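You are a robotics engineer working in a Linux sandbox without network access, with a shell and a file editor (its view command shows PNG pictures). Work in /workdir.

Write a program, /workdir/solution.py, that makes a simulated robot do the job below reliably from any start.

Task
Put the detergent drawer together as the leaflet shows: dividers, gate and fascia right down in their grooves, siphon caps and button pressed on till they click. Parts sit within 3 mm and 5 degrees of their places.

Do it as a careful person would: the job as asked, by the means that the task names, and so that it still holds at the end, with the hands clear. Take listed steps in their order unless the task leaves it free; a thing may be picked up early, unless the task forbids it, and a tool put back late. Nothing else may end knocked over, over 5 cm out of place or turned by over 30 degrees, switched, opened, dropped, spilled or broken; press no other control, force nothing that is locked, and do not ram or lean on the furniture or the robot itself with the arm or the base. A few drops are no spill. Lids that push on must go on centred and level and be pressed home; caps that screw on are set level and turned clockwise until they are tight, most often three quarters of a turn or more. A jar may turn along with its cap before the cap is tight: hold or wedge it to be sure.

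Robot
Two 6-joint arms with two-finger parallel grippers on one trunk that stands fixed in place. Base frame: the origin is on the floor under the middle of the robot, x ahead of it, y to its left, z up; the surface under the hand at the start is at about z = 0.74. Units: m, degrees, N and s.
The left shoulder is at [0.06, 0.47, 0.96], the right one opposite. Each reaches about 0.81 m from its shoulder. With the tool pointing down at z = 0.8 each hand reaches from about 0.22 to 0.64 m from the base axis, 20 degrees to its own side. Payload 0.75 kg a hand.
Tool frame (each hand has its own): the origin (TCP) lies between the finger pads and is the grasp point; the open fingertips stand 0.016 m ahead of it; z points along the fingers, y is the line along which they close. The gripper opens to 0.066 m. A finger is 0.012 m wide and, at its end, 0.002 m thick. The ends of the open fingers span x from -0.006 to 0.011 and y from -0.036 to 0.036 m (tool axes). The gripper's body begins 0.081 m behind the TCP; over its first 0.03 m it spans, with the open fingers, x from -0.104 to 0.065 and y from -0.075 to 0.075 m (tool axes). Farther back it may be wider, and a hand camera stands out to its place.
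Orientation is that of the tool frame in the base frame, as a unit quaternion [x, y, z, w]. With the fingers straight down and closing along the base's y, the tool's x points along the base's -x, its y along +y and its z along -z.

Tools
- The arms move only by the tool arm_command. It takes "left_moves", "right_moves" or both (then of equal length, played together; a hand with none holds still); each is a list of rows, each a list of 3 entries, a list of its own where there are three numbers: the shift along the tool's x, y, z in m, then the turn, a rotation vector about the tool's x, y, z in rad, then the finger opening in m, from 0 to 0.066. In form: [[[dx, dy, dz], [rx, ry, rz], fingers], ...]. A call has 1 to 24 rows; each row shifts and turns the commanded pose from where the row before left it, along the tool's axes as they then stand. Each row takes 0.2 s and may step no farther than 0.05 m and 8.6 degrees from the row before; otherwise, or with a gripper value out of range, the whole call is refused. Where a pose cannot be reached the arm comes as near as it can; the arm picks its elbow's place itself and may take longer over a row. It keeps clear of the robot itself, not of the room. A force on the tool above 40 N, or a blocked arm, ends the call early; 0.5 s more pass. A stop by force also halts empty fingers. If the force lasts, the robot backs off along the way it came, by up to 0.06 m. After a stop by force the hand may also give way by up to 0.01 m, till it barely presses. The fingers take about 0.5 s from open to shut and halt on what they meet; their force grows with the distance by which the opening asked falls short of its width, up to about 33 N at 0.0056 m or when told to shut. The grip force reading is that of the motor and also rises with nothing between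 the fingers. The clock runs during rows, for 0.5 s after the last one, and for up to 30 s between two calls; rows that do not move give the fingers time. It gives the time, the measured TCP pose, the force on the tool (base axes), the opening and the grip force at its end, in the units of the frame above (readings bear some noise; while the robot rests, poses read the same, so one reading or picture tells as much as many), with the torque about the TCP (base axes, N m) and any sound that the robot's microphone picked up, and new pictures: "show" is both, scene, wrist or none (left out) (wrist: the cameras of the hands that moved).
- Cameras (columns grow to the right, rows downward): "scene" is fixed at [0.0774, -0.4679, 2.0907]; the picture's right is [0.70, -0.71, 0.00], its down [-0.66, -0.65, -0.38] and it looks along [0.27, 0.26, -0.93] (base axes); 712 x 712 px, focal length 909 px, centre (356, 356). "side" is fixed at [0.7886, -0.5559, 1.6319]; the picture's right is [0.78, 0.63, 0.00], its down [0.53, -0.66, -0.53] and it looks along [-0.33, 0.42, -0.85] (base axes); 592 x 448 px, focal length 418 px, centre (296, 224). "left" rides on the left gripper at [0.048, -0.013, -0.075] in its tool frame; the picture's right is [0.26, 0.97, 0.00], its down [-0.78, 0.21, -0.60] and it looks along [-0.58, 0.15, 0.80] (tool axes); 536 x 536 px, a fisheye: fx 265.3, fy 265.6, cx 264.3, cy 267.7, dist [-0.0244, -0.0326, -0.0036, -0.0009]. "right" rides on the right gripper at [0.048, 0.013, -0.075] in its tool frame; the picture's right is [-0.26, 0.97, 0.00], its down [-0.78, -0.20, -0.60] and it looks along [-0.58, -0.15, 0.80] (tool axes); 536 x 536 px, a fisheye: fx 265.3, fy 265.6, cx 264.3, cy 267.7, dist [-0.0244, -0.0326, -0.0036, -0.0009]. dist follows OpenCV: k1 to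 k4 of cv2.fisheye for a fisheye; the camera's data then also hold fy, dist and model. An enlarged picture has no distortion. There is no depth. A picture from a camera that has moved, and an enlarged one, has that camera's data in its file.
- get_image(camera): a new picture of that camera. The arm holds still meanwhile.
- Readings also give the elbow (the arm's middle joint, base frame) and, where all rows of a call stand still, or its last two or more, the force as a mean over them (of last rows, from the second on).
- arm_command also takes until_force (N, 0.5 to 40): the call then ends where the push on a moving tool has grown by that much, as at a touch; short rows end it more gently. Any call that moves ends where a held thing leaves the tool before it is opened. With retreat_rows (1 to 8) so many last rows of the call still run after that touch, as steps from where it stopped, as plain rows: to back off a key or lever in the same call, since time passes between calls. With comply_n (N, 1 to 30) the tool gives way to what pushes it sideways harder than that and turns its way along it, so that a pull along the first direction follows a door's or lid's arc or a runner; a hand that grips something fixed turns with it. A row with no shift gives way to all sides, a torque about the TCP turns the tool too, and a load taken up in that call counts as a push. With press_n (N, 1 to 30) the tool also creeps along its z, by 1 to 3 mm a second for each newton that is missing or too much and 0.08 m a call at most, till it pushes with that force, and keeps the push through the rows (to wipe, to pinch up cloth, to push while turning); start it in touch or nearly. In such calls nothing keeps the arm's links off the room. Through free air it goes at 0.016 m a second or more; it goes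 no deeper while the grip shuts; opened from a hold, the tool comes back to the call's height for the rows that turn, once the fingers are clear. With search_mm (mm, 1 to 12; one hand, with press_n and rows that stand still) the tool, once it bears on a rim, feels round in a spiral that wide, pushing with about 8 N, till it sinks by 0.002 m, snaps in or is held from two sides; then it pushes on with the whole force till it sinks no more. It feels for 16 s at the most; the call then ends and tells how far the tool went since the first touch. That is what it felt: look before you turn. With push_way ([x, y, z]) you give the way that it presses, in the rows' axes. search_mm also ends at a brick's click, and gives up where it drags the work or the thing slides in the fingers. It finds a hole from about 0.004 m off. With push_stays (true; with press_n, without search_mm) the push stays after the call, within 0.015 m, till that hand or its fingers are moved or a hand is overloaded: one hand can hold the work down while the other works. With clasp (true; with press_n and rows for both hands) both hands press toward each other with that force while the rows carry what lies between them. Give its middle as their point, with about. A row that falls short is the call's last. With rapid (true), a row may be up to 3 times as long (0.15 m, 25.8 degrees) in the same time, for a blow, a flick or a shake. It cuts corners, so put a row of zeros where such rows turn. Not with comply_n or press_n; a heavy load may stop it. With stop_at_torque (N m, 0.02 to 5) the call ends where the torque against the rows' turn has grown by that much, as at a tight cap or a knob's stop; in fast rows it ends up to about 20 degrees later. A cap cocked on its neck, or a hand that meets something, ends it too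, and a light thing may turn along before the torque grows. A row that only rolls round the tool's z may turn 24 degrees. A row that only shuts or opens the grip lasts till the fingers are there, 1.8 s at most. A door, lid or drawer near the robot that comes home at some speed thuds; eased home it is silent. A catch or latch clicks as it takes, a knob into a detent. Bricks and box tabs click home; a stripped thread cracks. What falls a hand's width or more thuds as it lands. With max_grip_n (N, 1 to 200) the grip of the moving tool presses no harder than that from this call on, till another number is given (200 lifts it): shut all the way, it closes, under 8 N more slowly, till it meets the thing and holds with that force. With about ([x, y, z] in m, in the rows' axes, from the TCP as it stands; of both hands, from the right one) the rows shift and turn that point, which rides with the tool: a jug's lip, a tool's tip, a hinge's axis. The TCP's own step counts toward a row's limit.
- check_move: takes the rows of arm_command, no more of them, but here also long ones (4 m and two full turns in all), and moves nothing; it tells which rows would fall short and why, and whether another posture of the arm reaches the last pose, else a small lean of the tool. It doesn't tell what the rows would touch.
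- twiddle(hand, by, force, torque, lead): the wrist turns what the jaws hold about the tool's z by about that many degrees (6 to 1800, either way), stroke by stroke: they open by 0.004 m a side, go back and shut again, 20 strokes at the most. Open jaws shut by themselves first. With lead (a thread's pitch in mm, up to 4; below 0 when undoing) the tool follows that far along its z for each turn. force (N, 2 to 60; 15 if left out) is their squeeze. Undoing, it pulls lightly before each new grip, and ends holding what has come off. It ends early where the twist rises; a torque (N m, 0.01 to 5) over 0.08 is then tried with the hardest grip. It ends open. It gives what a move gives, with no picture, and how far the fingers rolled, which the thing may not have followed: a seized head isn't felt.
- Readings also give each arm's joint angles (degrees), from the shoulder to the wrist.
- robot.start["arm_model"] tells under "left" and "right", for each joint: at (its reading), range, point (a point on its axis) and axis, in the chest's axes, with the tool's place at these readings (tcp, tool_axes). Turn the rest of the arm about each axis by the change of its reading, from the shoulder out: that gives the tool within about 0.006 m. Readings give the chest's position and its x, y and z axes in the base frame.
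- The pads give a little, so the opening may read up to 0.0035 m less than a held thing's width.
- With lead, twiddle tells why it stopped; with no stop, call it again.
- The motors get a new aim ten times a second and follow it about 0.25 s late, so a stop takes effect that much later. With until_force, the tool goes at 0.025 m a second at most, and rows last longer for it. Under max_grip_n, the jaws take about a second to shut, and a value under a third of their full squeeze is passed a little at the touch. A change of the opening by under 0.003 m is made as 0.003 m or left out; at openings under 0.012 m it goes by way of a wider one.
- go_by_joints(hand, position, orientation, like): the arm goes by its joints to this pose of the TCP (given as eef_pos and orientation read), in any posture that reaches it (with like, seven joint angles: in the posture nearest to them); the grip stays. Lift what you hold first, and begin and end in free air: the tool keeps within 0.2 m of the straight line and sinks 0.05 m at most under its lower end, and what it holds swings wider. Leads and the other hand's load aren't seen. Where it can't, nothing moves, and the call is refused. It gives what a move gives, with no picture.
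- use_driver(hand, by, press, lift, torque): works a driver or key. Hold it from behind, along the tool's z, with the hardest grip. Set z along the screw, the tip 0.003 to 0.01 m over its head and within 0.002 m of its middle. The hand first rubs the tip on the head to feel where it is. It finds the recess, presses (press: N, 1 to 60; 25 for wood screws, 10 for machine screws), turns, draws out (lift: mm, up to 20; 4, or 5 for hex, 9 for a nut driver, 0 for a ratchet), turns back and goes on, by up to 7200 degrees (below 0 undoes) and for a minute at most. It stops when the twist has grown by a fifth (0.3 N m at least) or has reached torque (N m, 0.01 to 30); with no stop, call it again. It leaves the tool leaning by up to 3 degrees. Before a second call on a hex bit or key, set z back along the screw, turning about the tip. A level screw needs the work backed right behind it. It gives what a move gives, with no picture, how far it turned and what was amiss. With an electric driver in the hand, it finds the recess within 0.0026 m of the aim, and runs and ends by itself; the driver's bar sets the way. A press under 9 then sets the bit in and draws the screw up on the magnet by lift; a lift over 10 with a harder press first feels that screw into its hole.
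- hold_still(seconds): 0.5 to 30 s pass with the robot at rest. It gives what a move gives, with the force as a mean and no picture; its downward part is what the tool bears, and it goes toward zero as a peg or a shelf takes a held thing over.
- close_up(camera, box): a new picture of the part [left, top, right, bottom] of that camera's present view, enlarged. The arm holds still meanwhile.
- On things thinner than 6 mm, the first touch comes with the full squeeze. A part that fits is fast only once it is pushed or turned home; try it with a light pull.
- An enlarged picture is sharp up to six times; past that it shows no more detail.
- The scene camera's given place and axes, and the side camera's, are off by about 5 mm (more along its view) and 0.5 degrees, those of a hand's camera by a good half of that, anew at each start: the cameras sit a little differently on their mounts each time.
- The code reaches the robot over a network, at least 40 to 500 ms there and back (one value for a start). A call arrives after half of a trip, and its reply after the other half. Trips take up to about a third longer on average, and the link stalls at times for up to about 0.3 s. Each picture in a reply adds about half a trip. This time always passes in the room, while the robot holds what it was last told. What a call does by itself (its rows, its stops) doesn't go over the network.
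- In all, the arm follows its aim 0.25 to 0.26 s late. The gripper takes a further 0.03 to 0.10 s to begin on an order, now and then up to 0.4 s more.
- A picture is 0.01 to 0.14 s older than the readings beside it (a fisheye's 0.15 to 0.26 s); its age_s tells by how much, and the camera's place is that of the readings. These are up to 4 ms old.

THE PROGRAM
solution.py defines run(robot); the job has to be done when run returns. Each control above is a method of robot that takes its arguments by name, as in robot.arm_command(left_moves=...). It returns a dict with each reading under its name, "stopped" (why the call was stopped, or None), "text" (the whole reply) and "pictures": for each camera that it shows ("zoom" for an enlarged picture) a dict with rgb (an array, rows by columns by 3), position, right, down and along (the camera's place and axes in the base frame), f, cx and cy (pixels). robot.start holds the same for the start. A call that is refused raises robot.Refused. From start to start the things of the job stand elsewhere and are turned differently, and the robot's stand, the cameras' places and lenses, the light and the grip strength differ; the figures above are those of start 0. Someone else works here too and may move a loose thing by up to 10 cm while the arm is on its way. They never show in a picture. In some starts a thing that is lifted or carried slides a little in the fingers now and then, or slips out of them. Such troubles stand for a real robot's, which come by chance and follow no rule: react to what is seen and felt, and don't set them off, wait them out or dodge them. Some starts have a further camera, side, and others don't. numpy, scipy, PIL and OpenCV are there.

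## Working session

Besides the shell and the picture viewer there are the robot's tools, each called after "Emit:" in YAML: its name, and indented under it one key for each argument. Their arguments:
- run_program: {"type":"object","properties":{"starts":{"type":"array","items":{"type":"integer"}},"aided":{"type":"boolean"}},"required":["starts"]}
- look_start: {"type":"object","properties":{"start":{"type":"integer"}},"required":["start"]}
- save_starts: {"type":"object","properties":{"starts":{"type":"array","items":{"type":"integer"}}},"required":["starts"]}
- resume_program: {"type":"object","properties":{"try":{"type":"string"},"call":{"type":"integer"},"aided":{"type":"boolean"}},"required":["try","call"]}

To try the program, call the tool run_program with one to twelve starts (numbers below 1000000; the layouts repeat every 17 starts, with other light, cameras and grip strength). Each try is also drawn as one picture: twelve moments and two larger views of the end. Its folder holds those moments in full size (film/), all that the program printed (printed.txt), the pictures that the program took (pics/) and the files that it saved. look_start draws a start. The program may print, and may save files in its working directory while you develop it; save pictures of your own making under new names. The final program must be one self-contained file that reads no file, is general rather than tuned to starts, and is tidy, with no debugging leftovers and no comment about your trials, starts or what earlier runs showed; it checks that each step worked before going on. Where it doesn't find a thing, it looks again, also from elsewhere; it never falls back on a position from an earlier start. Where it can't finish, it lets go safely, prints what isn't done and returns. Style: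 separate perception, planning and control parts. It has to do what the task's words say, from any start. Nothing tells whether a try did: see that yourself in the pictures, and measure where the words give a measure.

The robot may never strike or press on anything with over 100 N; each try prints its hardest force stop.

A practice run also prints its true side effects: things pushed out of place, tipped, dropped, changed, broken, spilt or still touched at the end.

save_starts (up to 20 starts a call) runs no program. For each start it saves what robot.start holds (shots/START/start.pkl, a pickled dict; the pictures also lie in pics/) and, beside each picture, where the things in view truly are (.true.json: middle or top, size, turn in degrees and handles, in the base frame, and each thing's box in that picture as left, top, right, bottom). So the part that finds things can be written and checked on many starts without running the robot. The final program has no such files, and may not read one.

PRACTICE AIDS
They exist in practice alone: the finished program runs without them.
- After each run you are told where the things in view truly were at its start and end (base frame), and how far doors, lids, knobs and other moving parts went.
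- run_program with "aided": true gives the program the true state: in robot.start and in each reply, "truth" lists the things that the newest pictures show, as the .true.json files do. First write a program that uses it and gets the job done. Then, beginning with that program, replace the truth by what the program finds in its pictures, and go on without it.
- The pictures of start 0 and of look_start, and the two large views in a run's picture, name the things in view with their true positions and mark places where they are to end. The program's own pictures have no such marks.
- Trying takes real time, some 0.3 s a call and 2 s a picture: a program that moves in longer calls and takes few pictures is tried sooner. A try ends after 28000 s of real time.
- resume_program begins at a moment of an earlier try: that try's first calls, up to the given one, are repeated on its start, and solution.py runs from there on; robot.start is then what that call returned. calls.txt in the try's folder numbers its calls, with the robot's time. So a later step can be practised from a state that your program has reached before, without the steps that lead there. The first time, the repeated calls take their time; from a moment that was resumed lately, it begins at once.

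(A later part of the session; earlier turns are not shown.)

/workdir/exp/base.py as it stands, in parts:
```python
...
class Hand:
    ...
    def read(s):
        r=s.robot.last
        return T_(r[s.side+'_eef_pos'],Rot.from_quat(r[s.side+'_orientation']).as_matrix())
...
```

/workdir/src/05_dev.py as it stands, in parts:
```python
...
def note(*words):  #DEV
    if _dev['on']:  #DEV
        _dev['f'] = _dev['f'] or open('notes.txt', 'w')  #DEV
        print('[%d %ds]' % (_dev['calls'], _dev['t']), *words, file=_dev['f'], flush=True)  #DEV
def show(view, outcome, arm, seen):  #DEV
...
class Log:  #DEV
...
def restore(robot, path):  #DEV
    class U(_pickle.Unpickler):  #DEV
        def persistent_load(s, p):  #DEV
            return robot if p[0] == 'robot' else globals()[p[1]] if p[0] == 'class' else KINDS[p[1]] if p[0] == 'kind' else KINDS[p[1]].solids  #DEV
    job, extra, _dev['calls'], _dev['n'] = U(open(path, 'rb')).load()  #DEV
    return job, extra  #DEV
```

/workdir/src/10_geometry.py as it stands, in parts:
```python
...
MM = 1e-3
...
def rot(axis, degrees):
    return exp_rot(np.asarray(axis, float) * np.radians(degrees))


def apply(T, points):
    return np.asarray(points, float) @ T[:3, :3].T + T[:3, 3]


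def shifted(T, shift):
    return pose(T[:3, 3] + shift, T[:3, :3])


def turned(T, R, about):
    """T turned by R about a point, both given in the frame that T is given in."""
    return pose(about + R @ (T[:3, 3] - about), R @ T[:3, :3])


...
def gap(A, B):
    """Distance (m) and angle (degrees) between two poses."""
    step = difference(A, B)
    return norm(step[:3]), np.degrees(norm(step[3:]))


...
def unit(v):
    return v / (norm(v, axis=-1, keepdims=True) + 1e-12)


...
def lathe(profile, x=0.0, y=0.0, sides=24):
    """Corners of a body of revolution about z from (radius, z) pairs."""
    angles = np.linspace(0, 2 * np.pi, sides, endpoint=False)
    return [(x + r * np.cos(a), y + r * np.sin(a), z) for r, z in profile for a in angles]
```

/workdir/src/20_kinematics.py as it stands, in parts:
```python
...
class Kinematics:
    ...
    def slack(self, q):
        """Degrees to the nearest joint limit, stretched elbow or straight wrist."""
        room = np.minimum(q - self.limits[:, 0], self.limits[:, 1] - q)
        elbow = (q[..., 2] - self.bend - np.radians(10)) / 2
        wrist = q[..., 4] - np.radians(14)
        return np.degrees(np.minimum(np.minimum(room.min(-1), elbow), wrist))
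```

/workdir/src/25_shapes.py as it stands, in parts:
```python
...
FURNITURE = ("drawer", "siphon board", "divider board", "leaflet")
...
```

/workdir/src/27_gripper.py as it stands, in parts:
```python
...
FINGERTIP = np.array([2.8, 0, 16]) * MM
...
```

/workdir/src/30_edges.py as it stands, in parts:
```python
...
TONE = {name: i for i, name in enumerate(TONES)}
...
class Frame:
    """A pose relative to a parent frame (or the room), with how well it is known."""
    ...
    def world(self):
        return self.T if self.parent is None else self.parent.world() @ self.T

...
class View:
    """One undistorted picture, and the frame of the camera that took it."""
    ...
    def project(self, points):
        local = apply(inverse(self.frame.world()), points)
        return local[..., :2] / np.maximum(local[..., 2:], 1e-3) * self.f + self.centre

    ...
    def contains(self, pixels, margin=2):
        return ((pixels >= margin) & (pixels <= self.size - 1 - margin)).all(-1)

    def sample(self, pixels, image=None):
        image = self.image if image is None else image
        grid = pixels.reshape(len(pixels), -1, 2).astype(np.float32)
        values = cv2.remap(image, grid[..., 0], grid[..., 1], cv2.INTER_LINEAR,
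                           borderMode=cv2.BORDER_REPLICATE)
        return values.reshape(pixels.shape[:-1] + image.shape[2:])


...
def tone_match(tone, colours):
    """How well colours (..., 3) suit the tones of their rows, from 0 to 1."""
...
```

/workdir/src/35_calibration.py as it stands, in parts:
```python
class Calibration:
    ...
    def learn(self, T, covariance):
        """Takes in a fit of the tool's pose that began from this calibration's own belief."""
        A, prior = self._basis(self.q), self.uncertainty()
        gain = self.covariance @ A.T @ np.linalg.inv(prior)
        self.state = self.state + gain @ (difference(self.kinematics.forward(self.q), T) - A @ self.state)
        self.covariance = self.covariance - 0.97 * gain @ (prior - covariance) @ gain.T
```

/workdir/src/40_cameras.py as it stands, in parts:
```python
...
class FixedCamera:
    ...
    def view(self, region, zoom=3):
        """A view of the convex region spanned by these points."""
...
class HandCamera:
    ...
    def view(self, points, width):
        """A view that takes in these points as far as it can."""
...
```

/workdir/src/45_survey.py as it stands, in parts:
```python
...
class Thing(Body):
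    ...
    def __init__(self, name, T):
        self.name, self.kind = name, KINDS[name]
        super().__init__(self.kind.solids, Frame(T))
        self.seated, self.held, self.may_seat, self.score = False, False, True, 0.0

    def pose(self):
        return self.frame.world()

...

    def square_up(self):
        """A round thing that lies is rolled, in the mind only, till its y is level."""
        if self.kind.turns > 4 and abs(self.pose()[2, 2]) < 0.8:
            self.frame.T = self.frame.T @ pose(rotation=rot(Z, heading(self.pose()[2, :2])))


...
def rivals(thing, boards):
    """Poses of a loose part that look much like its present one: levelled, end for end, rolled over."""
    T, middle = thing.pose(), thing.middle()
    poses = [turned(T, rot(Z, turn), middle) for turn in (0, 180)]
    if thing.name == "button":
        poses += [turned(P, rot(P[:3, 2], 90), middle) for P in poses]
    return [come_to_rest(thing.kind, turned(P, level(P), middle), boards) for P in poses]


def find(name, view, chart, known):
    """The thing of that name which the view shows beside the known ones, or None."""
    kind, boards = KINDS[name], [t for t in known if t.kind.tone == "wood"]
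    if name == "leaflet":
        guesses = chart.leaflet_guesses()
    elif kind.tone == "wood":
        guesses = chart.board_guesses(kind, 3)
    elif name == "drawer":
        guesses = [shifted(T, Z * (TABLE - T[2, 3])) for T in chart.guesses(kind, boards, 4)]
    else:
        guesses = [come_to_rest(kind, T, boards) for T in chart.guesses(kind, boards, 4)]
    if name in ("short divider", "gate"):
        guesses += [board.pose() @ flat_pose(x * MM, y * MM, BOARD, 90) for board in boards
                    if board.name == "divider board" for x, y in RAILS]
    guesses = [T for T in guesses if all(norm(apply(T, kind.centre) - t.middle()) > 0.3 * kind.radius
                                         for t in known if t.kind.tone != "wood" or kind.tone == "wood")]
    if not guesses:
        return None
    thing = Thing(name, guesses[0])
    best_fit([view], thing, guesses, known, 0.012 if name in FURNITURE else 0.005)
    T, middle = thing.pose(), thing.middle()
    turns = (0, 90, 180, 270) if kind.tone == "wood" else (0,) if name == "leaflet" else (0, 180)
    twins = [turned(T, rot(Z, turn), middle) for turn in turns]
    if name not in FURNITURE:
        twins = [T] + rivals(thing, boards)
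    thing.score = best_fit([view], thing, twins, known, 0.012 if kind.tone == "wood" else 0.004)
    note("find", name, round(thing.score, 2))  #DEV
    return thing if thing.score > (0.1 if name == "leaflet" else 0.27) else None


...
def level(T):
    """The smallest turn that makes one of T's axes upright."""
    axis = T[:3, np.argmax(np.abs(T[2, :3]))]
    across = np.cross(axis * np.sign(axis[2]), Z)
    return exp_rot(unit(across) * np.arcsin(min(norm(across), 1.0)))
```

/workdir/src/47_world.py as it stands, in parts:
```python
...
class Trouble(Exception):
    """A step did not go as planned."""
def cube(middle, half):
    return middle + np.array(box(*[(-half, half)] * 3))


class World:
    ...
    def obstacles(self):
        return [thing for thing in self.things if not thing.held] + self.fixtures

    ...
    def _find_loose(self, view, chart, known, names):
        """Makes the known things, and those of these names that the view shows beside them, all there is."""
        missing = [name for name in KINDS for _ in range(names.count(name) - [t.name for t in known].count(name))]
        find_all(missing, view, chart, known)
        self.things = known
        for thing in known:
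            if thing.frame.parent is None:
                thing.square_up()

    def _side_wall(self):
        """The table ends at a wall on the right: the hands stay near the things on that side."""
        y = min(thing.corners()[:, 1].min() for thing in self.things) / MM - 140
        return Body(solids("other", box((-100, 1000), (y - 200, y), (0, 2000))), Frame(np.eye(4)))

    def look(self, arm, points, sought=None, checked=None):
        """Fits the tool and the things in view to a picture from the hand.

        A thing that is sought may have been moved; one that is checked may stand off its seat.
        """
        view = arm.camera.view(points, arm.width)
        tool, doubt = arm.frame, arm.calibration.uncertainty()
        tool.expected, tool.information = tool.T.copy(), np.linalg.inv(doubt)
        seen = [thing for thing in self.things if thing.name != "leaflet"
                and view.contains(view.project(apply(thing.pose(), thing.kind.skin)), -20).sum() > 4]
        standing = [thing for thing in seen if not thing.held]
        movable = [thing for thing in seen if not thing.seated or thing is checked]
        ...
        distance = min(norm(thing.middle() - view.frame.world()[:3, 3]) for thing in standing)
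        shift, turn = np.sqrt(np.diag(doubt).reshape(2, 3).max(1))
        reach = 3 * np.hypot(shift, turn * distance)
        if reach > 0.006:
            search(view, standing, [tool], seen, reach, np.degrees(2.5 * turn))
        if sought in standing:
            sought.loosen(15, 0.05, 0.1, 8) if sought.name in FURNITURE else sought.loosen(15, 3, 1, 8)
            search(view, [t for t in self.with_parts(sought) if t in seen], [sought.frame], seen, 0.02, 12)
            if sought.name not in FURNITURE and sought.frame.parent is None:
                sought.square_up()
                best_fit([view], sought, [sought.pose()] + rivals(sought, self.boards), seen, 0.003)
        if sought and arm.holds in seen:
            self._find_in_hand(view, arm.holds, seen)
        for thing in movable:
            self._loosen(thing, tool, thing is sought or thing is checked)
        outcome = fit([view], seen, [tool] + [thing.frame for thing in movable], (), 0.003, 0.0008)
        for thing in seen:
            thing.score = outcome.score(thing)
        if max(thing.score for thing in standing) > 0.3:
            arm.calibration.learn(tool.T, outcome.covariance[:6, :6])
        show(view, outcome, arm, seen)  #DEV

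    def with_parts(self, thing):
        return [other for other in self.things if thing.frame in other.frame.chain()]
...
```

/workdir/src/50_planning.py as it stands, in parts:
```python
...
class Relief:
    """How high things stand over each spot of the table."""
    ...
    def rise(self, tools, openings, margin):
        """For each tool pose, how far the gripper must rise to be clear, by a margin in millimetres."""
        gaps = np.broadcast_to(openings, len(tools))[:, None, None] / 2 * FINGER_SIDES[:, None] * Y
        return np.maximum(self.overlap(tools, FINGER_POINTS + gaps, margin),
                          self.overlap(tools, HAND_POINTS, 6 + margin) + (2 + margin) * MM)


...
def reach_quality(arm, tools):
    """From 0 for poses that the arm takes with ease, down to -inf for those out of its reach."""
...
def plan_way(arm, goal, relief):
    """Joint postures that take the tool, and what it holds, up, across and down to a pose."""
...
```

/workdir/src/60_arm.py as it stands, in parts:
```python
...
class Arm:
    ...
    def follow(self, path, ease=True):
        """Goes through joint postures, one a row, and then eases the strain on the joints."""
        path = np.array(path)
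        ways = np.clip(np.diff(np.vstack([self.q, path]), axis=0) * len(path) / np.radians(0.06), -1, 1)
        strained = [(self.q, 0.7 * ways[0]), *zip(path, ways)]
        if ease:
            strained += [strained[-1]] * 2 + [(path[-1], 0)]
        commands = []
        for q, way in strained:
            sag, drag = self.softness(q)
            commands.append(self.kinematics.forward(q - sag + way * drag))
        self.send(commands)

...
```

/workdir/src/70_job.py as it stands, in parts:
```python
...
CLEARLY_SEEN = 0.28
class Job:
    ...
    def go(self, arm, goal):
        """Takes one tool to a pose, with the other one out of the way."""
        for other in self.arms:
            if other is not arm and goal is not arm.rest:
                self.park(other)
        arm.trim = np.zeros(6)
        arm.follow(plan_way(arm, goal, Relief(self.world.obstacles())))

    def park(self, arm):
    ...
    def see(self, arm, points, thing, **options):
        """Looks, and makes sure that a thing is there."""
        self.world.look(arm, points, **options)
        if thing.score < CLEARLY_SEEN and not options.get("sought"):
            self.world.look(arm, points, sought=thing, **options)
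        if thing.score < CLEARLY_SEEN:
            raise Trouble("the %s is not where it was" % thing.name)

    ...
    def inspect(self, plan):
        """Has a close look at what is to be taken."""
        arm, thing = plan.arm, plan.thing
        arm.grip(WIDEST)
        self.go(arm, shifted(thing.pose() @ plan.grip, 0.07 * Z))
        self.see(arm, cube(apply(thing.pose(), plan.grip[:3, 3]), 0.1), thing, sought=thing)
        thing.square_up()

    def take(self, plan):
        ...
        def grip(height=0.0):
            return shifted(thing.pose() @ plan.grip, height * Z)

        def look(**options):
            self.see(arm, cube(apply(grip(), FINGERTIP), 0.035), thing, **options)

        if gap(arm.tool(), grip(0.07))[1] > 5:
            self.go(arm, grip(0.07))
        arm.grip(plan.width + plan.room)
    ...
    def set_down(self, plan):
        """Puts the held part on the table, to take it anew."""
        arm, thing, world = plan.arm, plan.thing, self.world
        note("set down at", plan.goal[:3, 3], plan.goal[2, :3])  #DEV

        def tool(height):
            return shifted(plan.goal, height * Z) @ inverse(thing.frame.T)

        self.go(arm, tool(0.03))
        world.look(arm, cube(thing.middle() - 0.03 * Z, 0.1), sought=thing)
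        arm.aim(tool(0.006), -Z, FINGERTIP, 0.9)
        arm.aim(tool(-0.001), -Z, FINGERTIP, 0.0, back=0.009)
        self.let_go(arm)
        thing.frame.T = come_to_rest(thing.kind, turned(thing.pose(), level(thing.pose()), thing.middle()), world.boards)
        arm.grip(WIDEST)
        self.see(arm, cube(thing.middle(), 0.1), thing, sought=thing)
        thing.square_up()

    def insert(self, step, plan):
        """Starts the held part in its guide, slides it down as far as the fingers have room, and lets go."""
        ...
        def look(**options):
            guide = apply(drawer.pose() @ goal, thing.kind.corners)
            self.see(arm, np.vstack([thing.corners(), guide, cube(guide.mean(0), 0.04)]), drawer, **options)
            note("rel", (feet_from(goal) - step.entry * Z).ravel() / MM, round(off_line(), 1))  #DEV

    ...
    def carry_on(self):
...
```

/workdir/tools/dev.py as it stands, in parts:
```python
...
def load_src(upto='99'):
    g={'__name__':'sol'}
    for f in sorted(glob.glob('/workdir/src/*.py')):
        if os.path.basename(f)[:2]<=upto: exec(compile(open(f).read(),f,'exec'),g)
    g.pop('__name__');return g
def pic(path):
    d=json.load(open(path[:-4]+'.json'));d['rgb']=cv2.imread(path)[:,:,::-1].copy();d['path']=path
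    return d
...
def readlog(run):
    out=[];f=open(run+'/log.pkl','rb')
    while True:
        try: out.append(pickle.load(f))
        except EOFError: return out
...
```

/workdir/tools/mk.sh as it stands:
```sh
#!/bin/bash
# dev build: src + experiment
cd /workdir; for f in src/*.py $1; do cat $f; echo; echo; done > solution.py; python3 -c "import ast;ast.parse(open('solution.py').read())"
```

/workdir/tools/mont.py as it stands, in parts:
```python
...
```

Emit:
run_program:
  starts: [8]

```text
start 8: the program crashed; ended at 702 s after 321 calls; force stops 0; side effects: none; picture: runs/027_start8/film.png
truly, at the start (base frame, m): detergent drawer middle [0.449, -0.004, 0.764], turned -99.0 degrees; long divider middle [0.477, -0.29, 0.771], turned -88.0 degrees; short divider middle [0.42, 0.249, 0.771], turned -89.0 degrees; short divider middle [0.421, 0.184, 0.771], turned -89.0 degrees; liquid gate middle [0.31, 0.215, 0.776], turned -89.0 degrees; softener cover middle [0.393, -0.221, 0.759], turned 90.0 degrees; drawer fascia middle [0.369, 0.316, 0.784], turned -89.0 degrees; siphon cap middle [0.295, -0.18, 0.757], turned -47.0 degrees; siphon cap middle [0.296, -0.282, 0.757], turned 143.0 degrees; release button middle [0.404, -0.403, 0.757], turned -68.0 degrees; divider board middle [0.37, 0.254, 0.75], turned -89.0 degrees; drawer leaflet middle [0.679, 0.007, 0.873], turned -92.0 degrees; yellow t-shirt middle [0.625, 0.514, 0.775], its own corners (two of the hem, then the upper outer ends) [[0.63, 0.594, 0.742], [0.648, 0.518, 0.741], [0.527, 0.497, 0.741], [0.698, 0.574, 0.743]], the middle of its top edge [0.572, 0.422, 0.742], 17% lying open; siphon board middle [0.392, -0.293, 0.751], turned -88.0 degrees
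truly, at the end (base frame, m): detergent drawer middle [0.298, -0.008, 0.764], turned -89.0 degrees; long divider middle [0.298, -0.008, 0.766], turned -89.0 degrees; short divider middle [0.326, 0.028, 0.766], turned -89.0 degrees; short divider middle [0.327, -0.046, 0.766], turned 90.0 degrees; liquid gate middle [0.27, 0.002, 0.771], turned -90.0 degrees; softener cover middle [0.393, -0.221, 0.759], turned 90.0 degrees; drawer fascia middle [0.369, 0.316, 0.784], turned -89.0 degrees; siphon cap middle [0.326, -0.009, 0.766], turned -89.0 degrees; siphon cap middle [0.57, -0.327, 0.748], turned 157.0 degrees; release button middle [0.404, -0.403, 0.757], turned -69.0 degrees
the right arm was stopped: out of reach
the right arm was stopped: out of reach
the right arm was stopped: out of reach
the right arm was stopped: out of reach
the right arm was stopped: out of reach
the right arm was stopped: out of reach
Traceback (most recent call last):
  File "solution.py", line 2449, in run
    robot=Log(robot);J=Job(robot);J.run()
                                  ~~~~~^^
  File "solution.py", line 2425, in run
    self.carry_on()
    ~~~~~~~~~~~~~^^
  File "solution.py", line 2444, in carry_on
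    self.start_afresh()
    ~~~~~~~~~~~~~~~~~^^
  File "solution.py", line 2419, in start_afresh
    self.free_hand(arm)
    ~~~~~~~~~~~~~~^^^^^
  File "solution.py", line 2415, in free_hand
    self.park(arm)
    ~~~~~~~~~^^^^^
  File "solution.py", line 2144, in park
    self.go(arm, arm.rest)
    ~~~~~~~^^^^^^^^^^^^^^^
  File "solution.py", line 2140, in go
    arm.follow(plan_way(arm, goal, Relief(self.world.obstacles())))
    ~~~~~~~~~~^^^^^^^^^^^^^^^^^^^^^^^^^^^^^^^^^^^^^^^^^^^^^^^^^^^^^
  File "solution.py", line 2086, in follow
    self.send(commands)
    ~~~~~~~~~^^^^^^^^^^
  File "solution.py", line 2054, in send
    self._call(rows[first:first + 24], **options)
    ~~~~~~~~~~^^^^^^^^^^^^^^^^^^^^^^^^^^^^^^^^^^^
  File "solution.py", line 2034, in _call
    raise Trouble("the %s arm was stopped: %s" % (self.side, self.reply["stopped"] or "out of reach"))
<run_path>.Trouble: the right arm was stopped: out of reach
```

```bash
cd /workdir && grep -v "  aim\|find\| look " runs/027_start8/notes.txt | cut -c1-260 | tail -75
```

```text
[157 334s] checkpoint done short divider
[157 334s] next gate -1.0 -1.0 best -1.0
[160 342s] take gate left -1.05 lean 1.0 [ 2.8 -0.  49. ] 0.003 0.013000000000000001
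[167 354s] gripped [-0.72 -0.68 -0.01] 0.002
[169 357s]   in hand [ 0.5  -0.06 -1.29  0.17 -0.43 -0.07]
[171 362s]   in hand [ 0.21 -0.49  3.01 -0.71 -0.58  0.13]
[171 362s] rel [  5.54 -23.77  29.21   5.15 -23.66  32.63] 9.2
[171 362s] checkpoint hover
[173 366s] rel [-1.02 -7.29  7.02 -1.44 -7.14 10.93] 2.4
[177 374s] rel [ 0.54 -5.34  2.77  0.76 -5.15  7.29] 1.3
[179 377s]   in hand [-0.02  0.09  0.39  0.18  0.12 -0.07]
[179 377s] rel [ 0.32  0.19 -8.52  0.52  0.39 -3.98] 3.8
[181 381s]   in hand [ 0.17 -0.07  0.63  0.04 -0.09  0.36]
[181 381s] rel [  1.24  -0.85 -40.31   0.77  -0.85 -39.82] 31.0
[181 381s] down -0.03484936427675556 [-0.3  0.4  4.7]
[183 386s] checkpoint released
[184 386s] off seat gate 0.49 [0.12 0.14 0.16] 0.3260029094732551
[184 386s] checkpoint done gate
[184 386s] next cap -4.4 -4.4 best -3.3
[189 401s] take cap right -3.34 lean 38.0 [ 5.8  -0.   38.76] 0.016 0.013000000000000001
[196 415s] gripped [-0.59 -0.62  0.42] 0.015
[198 418s]   in hand [ 0.92 -0.01 -0.23  0.92 -1.38 -0.86]
[201 430s]   in hand [-0.42  0.03  1.01 -0.06  0.9   0.03]
[201 430s] rel [-3.21 -2.24 36.19 -3.21 -2.24 36.19] 4.6
[201 430s] checkpoint hover
[203 434s] rel [ 0.32 -1.88  8.5   0.32 -1.88  8.5 ] 2.7
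[211 451s] rel [ 0.52 -0.28  2.35  0.52 -0.28  2.35] 0.7
[213 454s]   in hand [-0.11 -0.3  -0.18 -0.47 -0.92  0.48]
[213 454s] rel [-0.07  0.16 -5.32 -0.07  0.16 -5.32] 0.2
[215 458s]   in hand [-1.54 -0.08  1.68 -0.04 -3.92  0.05]
[215 458s] rel [ -4.8   -0.55 -18.93  -4.8   -0.55 -18.93] 6.9
[215 458s] down 0.008453006100865967 [ 2.8  2.9 -1.4]
[217 463s] checkpoint released
[218 463s] off seat cap 0.55 [-0.15 -0.14  1.34] 1.3937020533501776
[221 470s] off seat cap 0.33 [-0.01 -0.    1.59] 1.6095594174190282
[225 480s] SOUND ['heard: snap']
[225 480s] pressed 9 0.0 [ 1.94  2.69 -4.78] [-1.09 -1.95  9.5 ]
[229 484s] off seat cap 0.34 [-0.04  0.02 -0.38] -0.35975179470132573
[229 484s] checkpoint done cap
[229 484s] next cap -14.5 -10.4 best -10.3
[233 499s] take cap right -1.07 lean 6.0 [11.27  0.   27.66] 0.016 0.013000000000000001
[239 516s] STOPPED right None [-3.7 -2.9  0.8] ['right hand out of reach, approached as far as the arm can: row 10 (row 10: joint 6 at its end (1 is at the shoulder); short by 0.002 m and 9.0 degrees)']
[239 516s] TROUBLE the right arm was stopped: out of reach
[239 516s] checkpoint trouble
[250 528s] survey [('drawer', np.float64(0.69)), ('gate', 0.0), ('cap', 0.0), ('long divider', 0.0), ('short divider', 0.0), ('short divider', 0.0), ('siphon board', np.float64(0.71)), ('divider board', np.float64(0.67)), ('leaflet', np.float64(0.67)), ('cover
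[250 528s] next cap -15.7 -10.5 best -10.4
[253 549s] take cap right -1.72 lean 0.0 [11.   0.  26.2] 0.016 0.013000000000000001
[260 562s] gripped [ 0.32 -0.75 -0.68] 0.015
[262 564s]   in hand [ 0.49 -0.   -1.11 -0.18 -0.13 -0.09]
[262 564s] set down at [ 0.58 -0.31  0.75] [1. 0. 0.]
[264 571s]   in hand [ 0.2   0.23  0.9   0.03  1.74 -0.31]
[270 582s] next cap -3.5 -3.5 best -3.3
[274 595s] take cap right -3.57 lean 38.0 [ 7.02 -0.   37.92] 0.016 0.013000000000000001
[278 604s] STOPPED right None [-12.9  -0.9   1.7] ['right hand out of reach, approached as far as the arm can: row 11 (row 11: joint 2 at its end (1 is at the shoulder); short by 0.001 m and 7.0 degrees)']
[278 604s] TROUBLE the right arm was stopped: out of reach
[278 604s] checkpoint trouble
[288 614s] survey [('drawer', np.float64(0.69)), ('gate', 0.0), ('cap', 0.0), ('long divider', 0.0), ('short divider', 0.0), ('short divider', 0.0), ('siphon board', np.float64(0.72)), ('divider board', np.float64(0.67)), ('leaflet', np.float64(0.67)), ('cover
[288 614s] next cap -3.6 -3.6 best -3.3
[292 636s] take cap right -3.56 lean 38.0 [ 7.02  0.   37.92] 0.016 0.013000000000000001
[296 645s] STOPPED right None [-7.1 -0.7  1.7] ['right hand out of reach, approached as far as the arm can: row 11 (row 11: joint 2 at its end (1 is at the shoulder); short by 0.002 m and 8.0 degrees)']
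[296 645s] TROUBLE the right arm was stopped: out of reach
[296 645s] checkpoint trouble
[306 654s] survey [('drawer', np.float64(0.69)), ('gate', 0.0), ('cap', 0.0), ('long divider', 0.0), ('short divider', 0.0), ('short divider', 0.0), ('siphon board', np.float64(0.72)), ('divider board', np.float64(0.67)), ('leaflet', np.float64(0.67)), ('cover
[306 654s] next cap -3.6 -3.6 best -3.3
[310 675s] take cap right -3.6 lean 39.0 [ 7.02  0.   37.92] 0.016 0.013000000000000001
[314 684s] STOPPED right None [ 5.2  1.1 -3.3] ['right hand out of reach, approached as far as the arm can: row 8 (row 8: joint 4 at its end (1 is at the shoulder); short by 0.003 m and 6.0 degrees)']
[314 684s] TROUBLE the right arm was stopped: out of reach
[314 684s] checkpoint trouble
[316 687s] STOPPED right None [ 5.   0.5 -4.9] ["right hand out of reach, approached as far as the arm can: row 4 (row 4: the arm can't take that pose from this posture; short by 0.006 m and 0.0 degrees)"]
[316 687s] TROUBLE the right arm was stopped: out of reach
[316 687s] checkpoint trouble
[319 698s] STOPPED right None [ 0.5  0.  -3.8] ['right hand out of reach, approached as far as the arm can: row 20 (row 20: joint 4 at its end (1 is at the shoulder); short by 0.023 m and 6.0 degrees)']
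[319 698s] TROUBLE the right arm was stopped: out of reach
[319 698s] checkpoint trouble
[321 701s] STOPPED right None [ 0.8  1.9 -0.6] ['right hand out of reach, approached as far as the arm can: row 6 (row 6: joint 4 at its end (1 is at the shoulder); short by 0.023 m and 5.0 degrees)']
```

```bash
cd /workdir && cat > tools/calls.py <<'E'
import sys;sys.path.insert(0,'tools')
from dev import *
L=readlog(sys.argv[1]);a,b=int(sys.argv[2]),int(sys.argv[3])
for i,(n,kw,r,t) in enumerate(L):
    if a<=i<=b and n not in('close_up','get_image'):
        s=kw.get('hand') or ('left' if 'left_moves' in kw else 'right')
        rows=kw.get(s+'_moves',[])
        print(i,n[:6],s[0],len(rows),'t',r.get('time'),r[s+'_eef_pos'],r[s+'_joint angles'],'w',r[s+'_width'],'F',r[s+'_wrist_force'],r.get('stopped') or '', 'max step %.3f %.1f'%(max(np.linalg.norm(x[0]) for x in rows),max(np.degrees(np.linalg.norm(x[1])) for x in rows)) if rows else '')
if len(sys.argv)>4: print(L[0][2]['arm_model']['right']['range'])
E
python3 tools/calls.py runs/027_start8 229 243 1; python3 tools/calls.py runs/027_start8 270 281;  sed -n '/^\[229/,/^\[239/p;/^\[270/,/^\[278/p' runs/027_start8/notes.txt | cut -c1-200
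```

```text
230 arm_co r 2 t 491.8 [0.3264, -0.0062, 0.8349] [60.4, 44.3, 0.0, 64.9, -0.8, 71.1, -105.2] w 0.066 F [-0.4, -0.6, -0.6]  max step 0.000 0.0
231 arm_co r 24 t 497.8 [0.2983, -0.2673, 0.8383] [40.7, 7.7, 0.0, 127.1, -0.6, 45.1, 62.7] w 0.066 F [4.4, 3.9, -1.9]  max step 0.013 8.2
232 arm_co r 4 t 499.4 [0.2912, -0.2788, 0.8372] [39.9, 6.0, 0.0, 129.8, -0.6, 44.1, 70.1] w 0.066 F [-2.4, -0.8, -1.1]  max step 0.013 8.2
234 arm_co r 24 t 506.5 [0.3025, -0.2844, 0.8373] [34.7, 8.2, 0.0, 126.8, 5.7, 47.7, -99.8] w 0.066 F [-4.5, -2.2, -0.7]  max step 0.002 7.0
235 arm_co r 6 t 508.6 [0.3047, -0.2841, 0.8371] [34.1, 8.6, 0.0, 126.2, 6.5, 48.2, -121.9] w 0.066 F [2.0, 1.7, 0.0]  max step 0.002 7.0
236 arm_co r 2 t 510.1 [0.3048, -0.2844, 0.837] [34.1, 8.6, 0.0, 126.2, 6.4, 48.1, -121.7] w 0.029 F [2.8, 1.7, 0.3]  max step 0.000 0.0
237 arm_co r 8 t 512.6 [0.304, -0.2856, 0.7962] [34.0, 14.9, 0.0, 128.0, 7.2, 40.2, -123.6] w 0.029 F [-1.5, -0.9, -0.4]  max step 0.012 0.8
239 arm_co r 24 t 516.5 [0.2976, -0.2816, 0.7991] [39.3, 15.4, 0.0, 126.4, -2.0, 43.7, -175.6] w 0.029 F [-3.7, -2.9, 0.8]  max step 0.002 8.1
240 go_by_ r 0 t 517.7 [0.2979, -0.2816, 0.7991] [39.3, 15.4, 0.0, 126.4, -2.1, 43.7, -175.2] w 0.029 F [-0.4, -0.6, -0.6]  
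241 arm_co r 12 t 521.0 [0.2997, -0.2808, 0.8577] [39.4, 6.9, 0.0, 123.4, -2.0, 55.1, -175.4] w 0.029 F [3.5, 3.0, -1.1]  max step 0.009 0.8
242 arm_co r 24 t 526.8 [0.0639, -0.2171, 1.0595] [89.7, -19.7, 0.0, 110.3, -0.7, 90.0, -8.0] w 0.029 F [0.3, 0.9, -3.8]  max step 0.016 5.2
243 arm_co r 4 t 528.5 [0.0531, -0.2219, 1.0692] [92.1, -20.8, 0.0, 109.4, -0.6, 91.6, -0.6] w 0.029 F [-0.1, 0.9, 0.7]  max step 0.014 5.1
[[-175.0, 175.0], [-104.0, 70.0], [0.0, 0.0], [2.0, 178.0], [-175.0, 175.0], [-105.0, 126.0], [-175.0, 175.0]]
271 arm_co r 2 t 585.5 [0.5692, -0.3328, 0.7914] [15.0, 45.2, 0.0, 72.2, 0.2, 60.8, -53.6] w 0.066 F [-1.6, 0.0, -0.5]  max step 0.000 0.0
272 arm_co r 24 t 591.4 [0.5548, -0.3272, 0.8092] [7.6, 38.8, 0.0, 84.4, 28.4, 52.9, 24.7] w 0.066 F [9.2, 0.5, -4.0]  max step 0.013 5.1
273 arm_co r 18 t 595.9 [0.5593, -0.3441, 0.8194] [2.2, 35.2, 0.0, 94.3, 49.3, 44.9, 79.4] w 0.066 F [1.9, -0.6, -1.5]  max step 0.005 5.2
275 arm_co r 2 t 598.5 [0.5595, -0.3446, 0.8194] [2.2, 35.1, 0.0, 94.3, 49.1, 44.8, 80.0] w 0.029 F [3.4, 0.2, -2.1]  max step 0.000 0.0
276 arm_co r 8 t 601.1 [0.5606, -0.3427, 0.7824] [1.9, 40.3, 0.0, 93.9, 54.5, 42.8, 72.1] w 0.029 F [-0.2, -0.3, -1.7]  max step 0.011 0.5
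278 arm_co r 24 t 604.8 [0.5556, -0.334, 0.7841] [5.9, 69.9, 0.0, 32.6, 26.0, 105.1, 45.5] w 0.029 F [-12.9, -0.9, 1.7]  max step 0.006 8.2
279 go_by_ r 0 t 605.9 [0.557, -0.3343, 0.7854] [5.9, 70.2, 0.0, 31.7, 26.0, 105.5, 45.8] w 0.029 F [-9.2, -1.3, 1.1]  
280 arm_co r 12 t 609.2 [0.5545, -0.3344, 0.8369] [5.9, 65.3, 0.0, 31.8, 26.7, 110.3, 48.6] w 0.029 F [16.9, 1.0, -1.2]  max step 0.011 1.1
281 arm_co r 22 t 614.7 [0.0556, -0.2208, 1.0667] [92.0, -20.4, 0.0, 109.6, -1.2, 91.5, -0.6] w 0.029 F [0.0, 2.6, 0.7]  max step 0.046 7.8
[229 484s] look 68 [ 0.08 -0.42  0.09  0.01  0.15 -0.06] drawe:0.72 divid:0.71 cap:0.34 long :0.62 short:0.48 short:0.58
[229 484s] off seat cap 0.34 [-0.04  0.02 -0.38] -0.35975179470132573
[229 484s] checkpoint done cap
[229 484s] next cap -14.5 -10.4 best -10.3
[233 499s] look 69 [ 0.1  -0.08  0.06  0.31  0.46 -0.16] sipho:0.77 cover:0.62 cap:0.65 butto:0.48 long :0.00
[233 499s] take cap right -1.07 lean 6.0 [11.27  0.   27.66] 0.016 0.013000000000000001
[238 512s] look 70 [ 1.49 -0.69 -0.54 -0.72 -1.21  0.04] sipho:0.76 cover:0.48 cap:0.71
[239 516s] STOPPED right None [-3.7 -2.9  0.8] ['right hand out of reach, approached as far as the arm can: row 10 (row 10: joint 6 at its end (1 is at the shoulder); short by 0.002 m and 9.0 degrees)
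[270 582s] look 76 [ 0.21 -0.29  0.85 -0.46 -0.15  0.32] sipho:0.69 cap:0.70
[270 582s] next cap -3.5 -3.5 best -3.3
[274 595s] look 77 [-0.74  0.43  0.33  0.16  0.08 -0.25] sipho:0.79 cover:0.66 cap:0.62
[274 595s] take cap right -3.57 lean 38.0 [ 7.02 -0.   37.92] 0.016 0.013000000000000001
[277 601s] look 78 [-0.92  0.53  1.13  1.02 -0.45  0.92] sipho:0.72 cap:0.72
[278 604s] STOPPED right None [-12.9  -0.9   1.7] ['right hand out of reach, approached as far as the arm can: row 11 (row 11: joint 2 at its end (1 is at the shoulder); short by 0.001 m and 7.0 degre
```

```bash
cd /workdir && rm -f view/a.png; python3 tools/mont.py view/a.png 3 620 runs/027_start8/look0{69,70,71,76,77,78}.jpg; python3 - <<'E'
import pickle,numpy as np
np.set_printoptions(precision=3,suppress=True)
for n in range(69,82):
    d=pickle.load(open('runs/027_start8/look%03d.pkl'%n,'rb'))
    print(n,d['call'],[(T[:3,3],T[:3,2]) for name,T,h,s in d['things'] if name=='cap' and not s])
E
```

```text
69 233 [(array([ 0.279, -0.269,  0.757]), array([ 0.873, -0.487,  0.026]))]
70 238 [(array([ 0.315, -0.288,  0.757]), array([-0.867,  0.498,  0.02 ]))]
71 253 [(array([ 0.314, -0.289,  0.757]), array([-0.868,  0.497, -0.005]))]
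72 256 [(array([ 0.314, -0.289,  0.757]), array([-0.868,  0.496,  0.006]))]
73 258 [(array([ 0.314, -0.289,  0.757]), array([-0.867,  0.497,  0.008]))]
74 262 [(array([ 0.315, -0.288,  0.799]), array([-0.869,  0.495,  0.004]))]
75 264 [(array([ 0.576, -0.308,  0.771]), array([-0.385, -0.922,  0.037]))]
76 270 [(array([ 0.576, -0.305,  0.747]), array([-0.392, -0.92 ,  0.007]))]
77 274 [(array([ 0.576, -0.304,  0.748]), array([-0.368, -0.93 , -0.012]))]
78 277 [(array([ 0.562, -0.34 ,  0.748]), array([ 0.377,  0.925, -0.056]))]
79 292 [(array([ 0.576, -0.304,  0.748]), array([-0.368, -0.93 , -0.01 ]))]
80 295 [(array([ 0.562, -0.341,  0.748]), array([ 0.379,  0.924, -0.055]))]
81 310 [(array([ 0.577, -0.304,  0.748]), array([-0.397, -0.917, -0.028]))]
```

View /workdir/view/a.png

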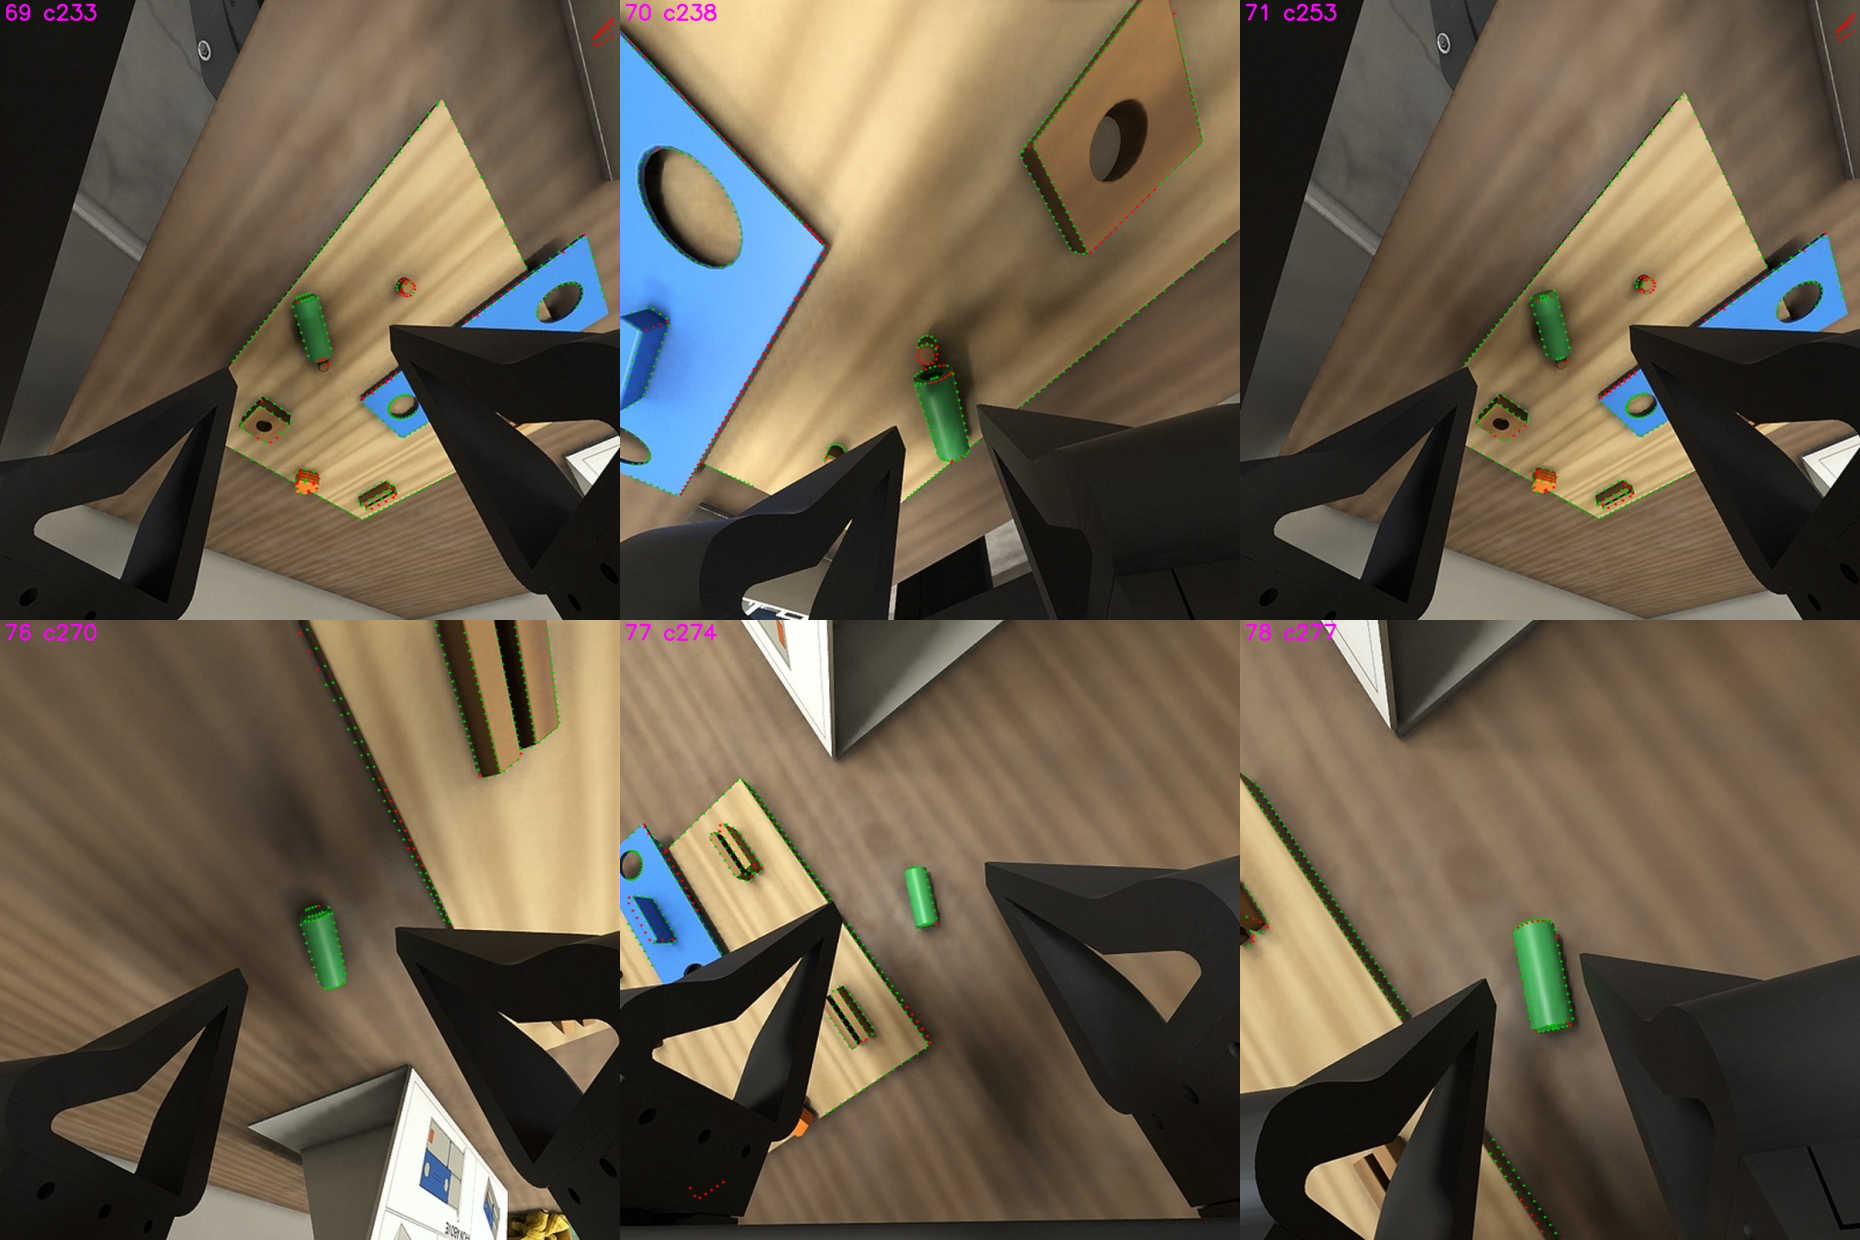

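```bash
cd /workdir && cat >> tools/dev.py <<'E'
def looks(run):
    """yield (n, record, picture) for each stored look"""
    L=readlog(run);files=sorted(glob.glob(run+'/pics/*_zoom.png'))
    zooms=[i for i,e in enumerate(L) if e[0]=='close_up']
    for f in sorted(glob.glob(run+'/look*.pkl')):
        d=pickle.load(open(f,'rb'))
        if d['call'] in zooms and len(files)==len(zooms): yield int(f[-7:-4]),d,files[zooms.index(d['call'])]
E
cat > exp/capend.py <<'E'
import sys;sys.path.insert(0,'tools')
from dev import *
globals().update(load_src('47'))
tiles=[]
for run in sys.argv[1:]:
  for n,d,f in looks(run):
    v=View(pic(f),Frame(d['camera']));eye=d['camera'][:3,3]
    for name,T,h,s in d['things']:
        if name!='cap' or s or h or abs(T[2,2])>0.5: continue
        for z,sg in((0,-1),(0.04,1)):
            c=apply(T,(0,0,z));fac=unit(eye-c)@T[:3,2]*sg;u=v.project(c)
            if fac>0.2 and v.contains(u,20):
                circ=np.array(lathe([(1,0)],sides=16))
                g=[v.sample(v.project(apply(T,circ*r+z*Z))[None])[0,:,1] for r in(0.002,0.0058)]
                r=0.016*v.f/norm(eye-c)
                im=cv2.warpAffine(v.rgb[:,:,::-1],np.array([[75/r,0,75-u[0]*75/r],[0,75/r,75-u[1]*75/r]]),(150,150),flags=cv2.INTER_CUBIC)
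                im=np.clip(im*1.5,0,255).astype(np.uint8)
                cv2.putText(im,'%d z%d f%.2f'%(n,z*1000,fac),(2,14),0,.5,(255,255,255),1);cv2.putText(im,'%.2f r%d'%(np.median(g[0])/np.median(g[1]),r/2),(2,144),0,.5,(255,255,255),1);tiles.append(im)
while len(tiles)%10: tiles.append(tiles[0]*0)
cv2.imwrite('view/a.png',np.vstack([np.hstack(tiles[i:i+10]) for i in range(0,len(tiles),10)]))
E
rm -f view/a.png; python3 exp/capend.py runs/027_start8 runs/026_start8
```

```text
(no output)
```

View /workdir/view/a.png

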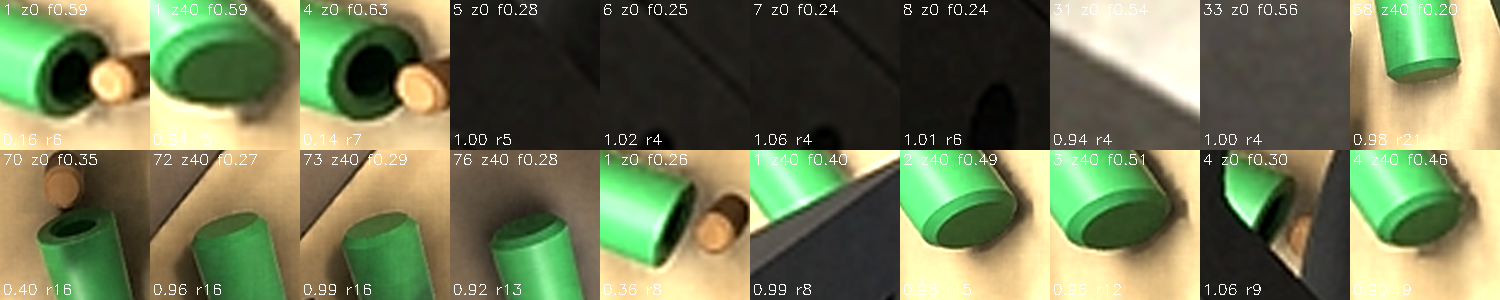

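```bash
cd /workdir && python3 - <<'E'
def sub(p,a,b,n=1):
    s=open(p).read();assert s.count(a)>=1,(p,a);open(p,'w').write(s.replace(a,b) if n==0 else s.replace(a,b,n))
p='src/45_survey.py'
sub(p,'''        self.seated, self.held, self.may_seat, self.score = False, False, True, 0.0
''','''        self.seated, self.held, self.may_seat, self.ends_known, self.score = False, False, True, False, 0.0
''')
sub(p,'''    poses = [turned(T, rot(Z, turn), middle) for turn in (0, 180)]
''','''    poses = [T] if thing.ends_known else [T, turned(T, rot(Z, 180), middle)]
''')
sub(p,'''def find(name, view, chart, known):''','''def tell_ends(view, cap):
    """Settles which end of a lying cap is the open one, if the view shows the face of either."""
    T, eye = cap.pose(), view.frame.world()[:3, 3]
    for height, outward in ((0, -1), (40, 1)):
        middle, rim = (apply(T, np.array(lathe([(radius, height)])) * MM) for radius in (2, 5.8))
        if outward * unit(eye - middle[0]) @ T[:3, 2] < 0.27 or not view.contains(view.project(rim)).all():
            continue
        middle, rim = (view.sample(view.project(points)[None]) for points in (middle, rim))
        ratio = np.median(middle[..., 1]) / max(np.median(rim[..., 1]), 1)
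        note("cap end", height, round(ratio, 2), tone_match(np.array([TONE["green"]]), rim).mean().round(2))  #DEV
        if tone_match(np.array([TONE["green"]]), rim).mean() > 0.75 and not 0.6 < ratio < 0.82:
            cap.ends_known = True
            if (ratio < 0.6) != (height == 0):
                cap.frame.T = turned(T, rot(Z, 180), cap.middle())
            return


def find(name, view, chart, known):''')
p='src/47_world.py'
sub(p,'''            if thing.frame.parent is None:
                thing.square_up()
''','''            if thing.frame.parent is None:
                thing.square_up()
        self._tell_ends(view, known)

    @staticmethod
    def _tell_ends(view, things):
        for thing in things:
            if thing.name == "cap" and thing.lies() and not thing.ends_known and thing.score > 0.4:
                tell_ends(view, thing)
''')
sub(p,'''def look(self, arm, points, sought=None, checked=None):''','''def look(self, arm, points, sought=None, checked=None, doubted=False):''')
sub(p,'''A thing that is sought may have been moved; one that is checked may stand off its seat.''','''A thing that is sought may have been moved, and if doubted may lie another way round;
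        one that is checked may stand off its seat.''')
sub(p,'''            if sought.name not in FURNITURE and sought.frame.parent is None:
''','''            if doubted and sought.name not in FURNITURE:
''')
sub(p,'''            arm.calibration.learn(tool.T, outcome.covariance[:6, :6])
        show(view, outcome, arm, seen)  #DEV
''','''            arm.calibration.learn(tool.T, outcome.covariance[:6, :6])
        show(view, outcome, arm, seen)  #DEV
        self._tell_ends(view, seen)
''')
p='src/45_survey.py'
sub(p,'''    def square_up(self):
        """A round thing that lies is rolled, in the mind only, till its y is level."""
        if self.kind.turns > 4 and abs(self.pose()[2, 2]) < 0.8:''','''    def lies(self):
        return self.frame.parent is None and abs(self.pose()[2, 2]) < 0.8

    def square_up(self):
        """A round thing that lies is rolled, in the mind only, till its y is level."""
        if self.kind.turns > 4 and self.lies():''')
p='src/60_arm.py'
sub(p,'''        path = np.array(path)
''','''        path = np.array(path)
        if self.kinematics.slack(path).min() < min(1.5, self.kinematics.slack(self.q) - 1):
            raise Trouble("the %s arm cannot go that way" % self.side)
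''')
p='src/70_job.py'
sub(p,'''        arm.trim = np.zeros(6)
        arm.follow(plan_way(arm, goal, Relief(self.world.obstacles())))
''','''        relief = Relief(self.world.obstacles())
        goal = shifted(goal, Z * np.clip(relief.rise(goal[None], arm.opening, 4)[0] + 0.006, 0, 0.1))
        arm.trim = np.zeros(6)
        arm.follow(plan_way(arm, goal, relief))
''')
sub(p,'''        if thing.score < CLEARLY_SEEN and not options.get("sought"):''','''        if thing.score < CLEARLY_SEEN and "sought" not in options:''')
sub(p,'''        self.see(arm, cube(apply(thing.pose(), plan.grip[:3, 3]), 0.1), thing, sought=thing)
        thing.square_up()
''','''        self.see(arm, cube(apply(thing.pose(), plan.grip[:3, 3]), 0.1), thing, sought=thing, doubted=True)
        if thing.name == "cap" and thing.lies():
            self.see_ends(arm, thing)
        thing.square_up()

    def see_ends(self, arm, cap):
        """Looks at a lying cap from beyond either end till it is clear which one is open."""
        start, axis = arm.tool(), cap.pose()[:3, 2]
        along = (arm.camera.frame.world()[:3, 3] - cap.middle()) @ axis
        for offset in sorted((0.085, -0.085, 0.12, -0.12), key=lambda offset: abs(offset - along)):
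            goal = shifted(start, (offset - along) * axis)
            if not cap.ends_known and reach_quality(arm, goal[None])[0] > -np.inf:
                self.go(arm, goal)
                self.world.look(arm, cube(cap.middle(), 0.06), sought=cap)
        cap.ends_known = True
''')
sub(p,'''            self.see(arm, cube(apply(grip(), FINGERTIP), 0.035), thing, **options)

        if gap(arm.tool(), grip(0.07))[1] > 5:
''','''            before = grip()
            self.see(arm, cube(apply(grip(), FINGERTIP), 0.035), thing, **options)
            if (np.array(gap(before, grip())) > (0.02, 15)).any():
                raise Trouble("the %s has moved" % thing.name)

        if (np.array(gap(arm.tool(), grip(0.07))) > (0.015, 5)).any():
''')
sub(p,'''        self.see(arm, cube(thing.middle(), 0.1), thing, sought=thing)
        thing.square_up()
''','''        self.see(arm, cube(thing.middle(), 0.1), thing, sought=thing, doubted=True)
        thing.square_up()
''')
E
cat > exp/r.py <<'E'
def run(robot):
    robot=Log(robot);J,ex=restore(robot,'/workdir/runs/027_start8/state229.pkl')
    for t in J.world.things: t.ends_known=False
    J.carry_on()
E
tools/mk.sh exp/r.py
```

```text
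(no output)
```

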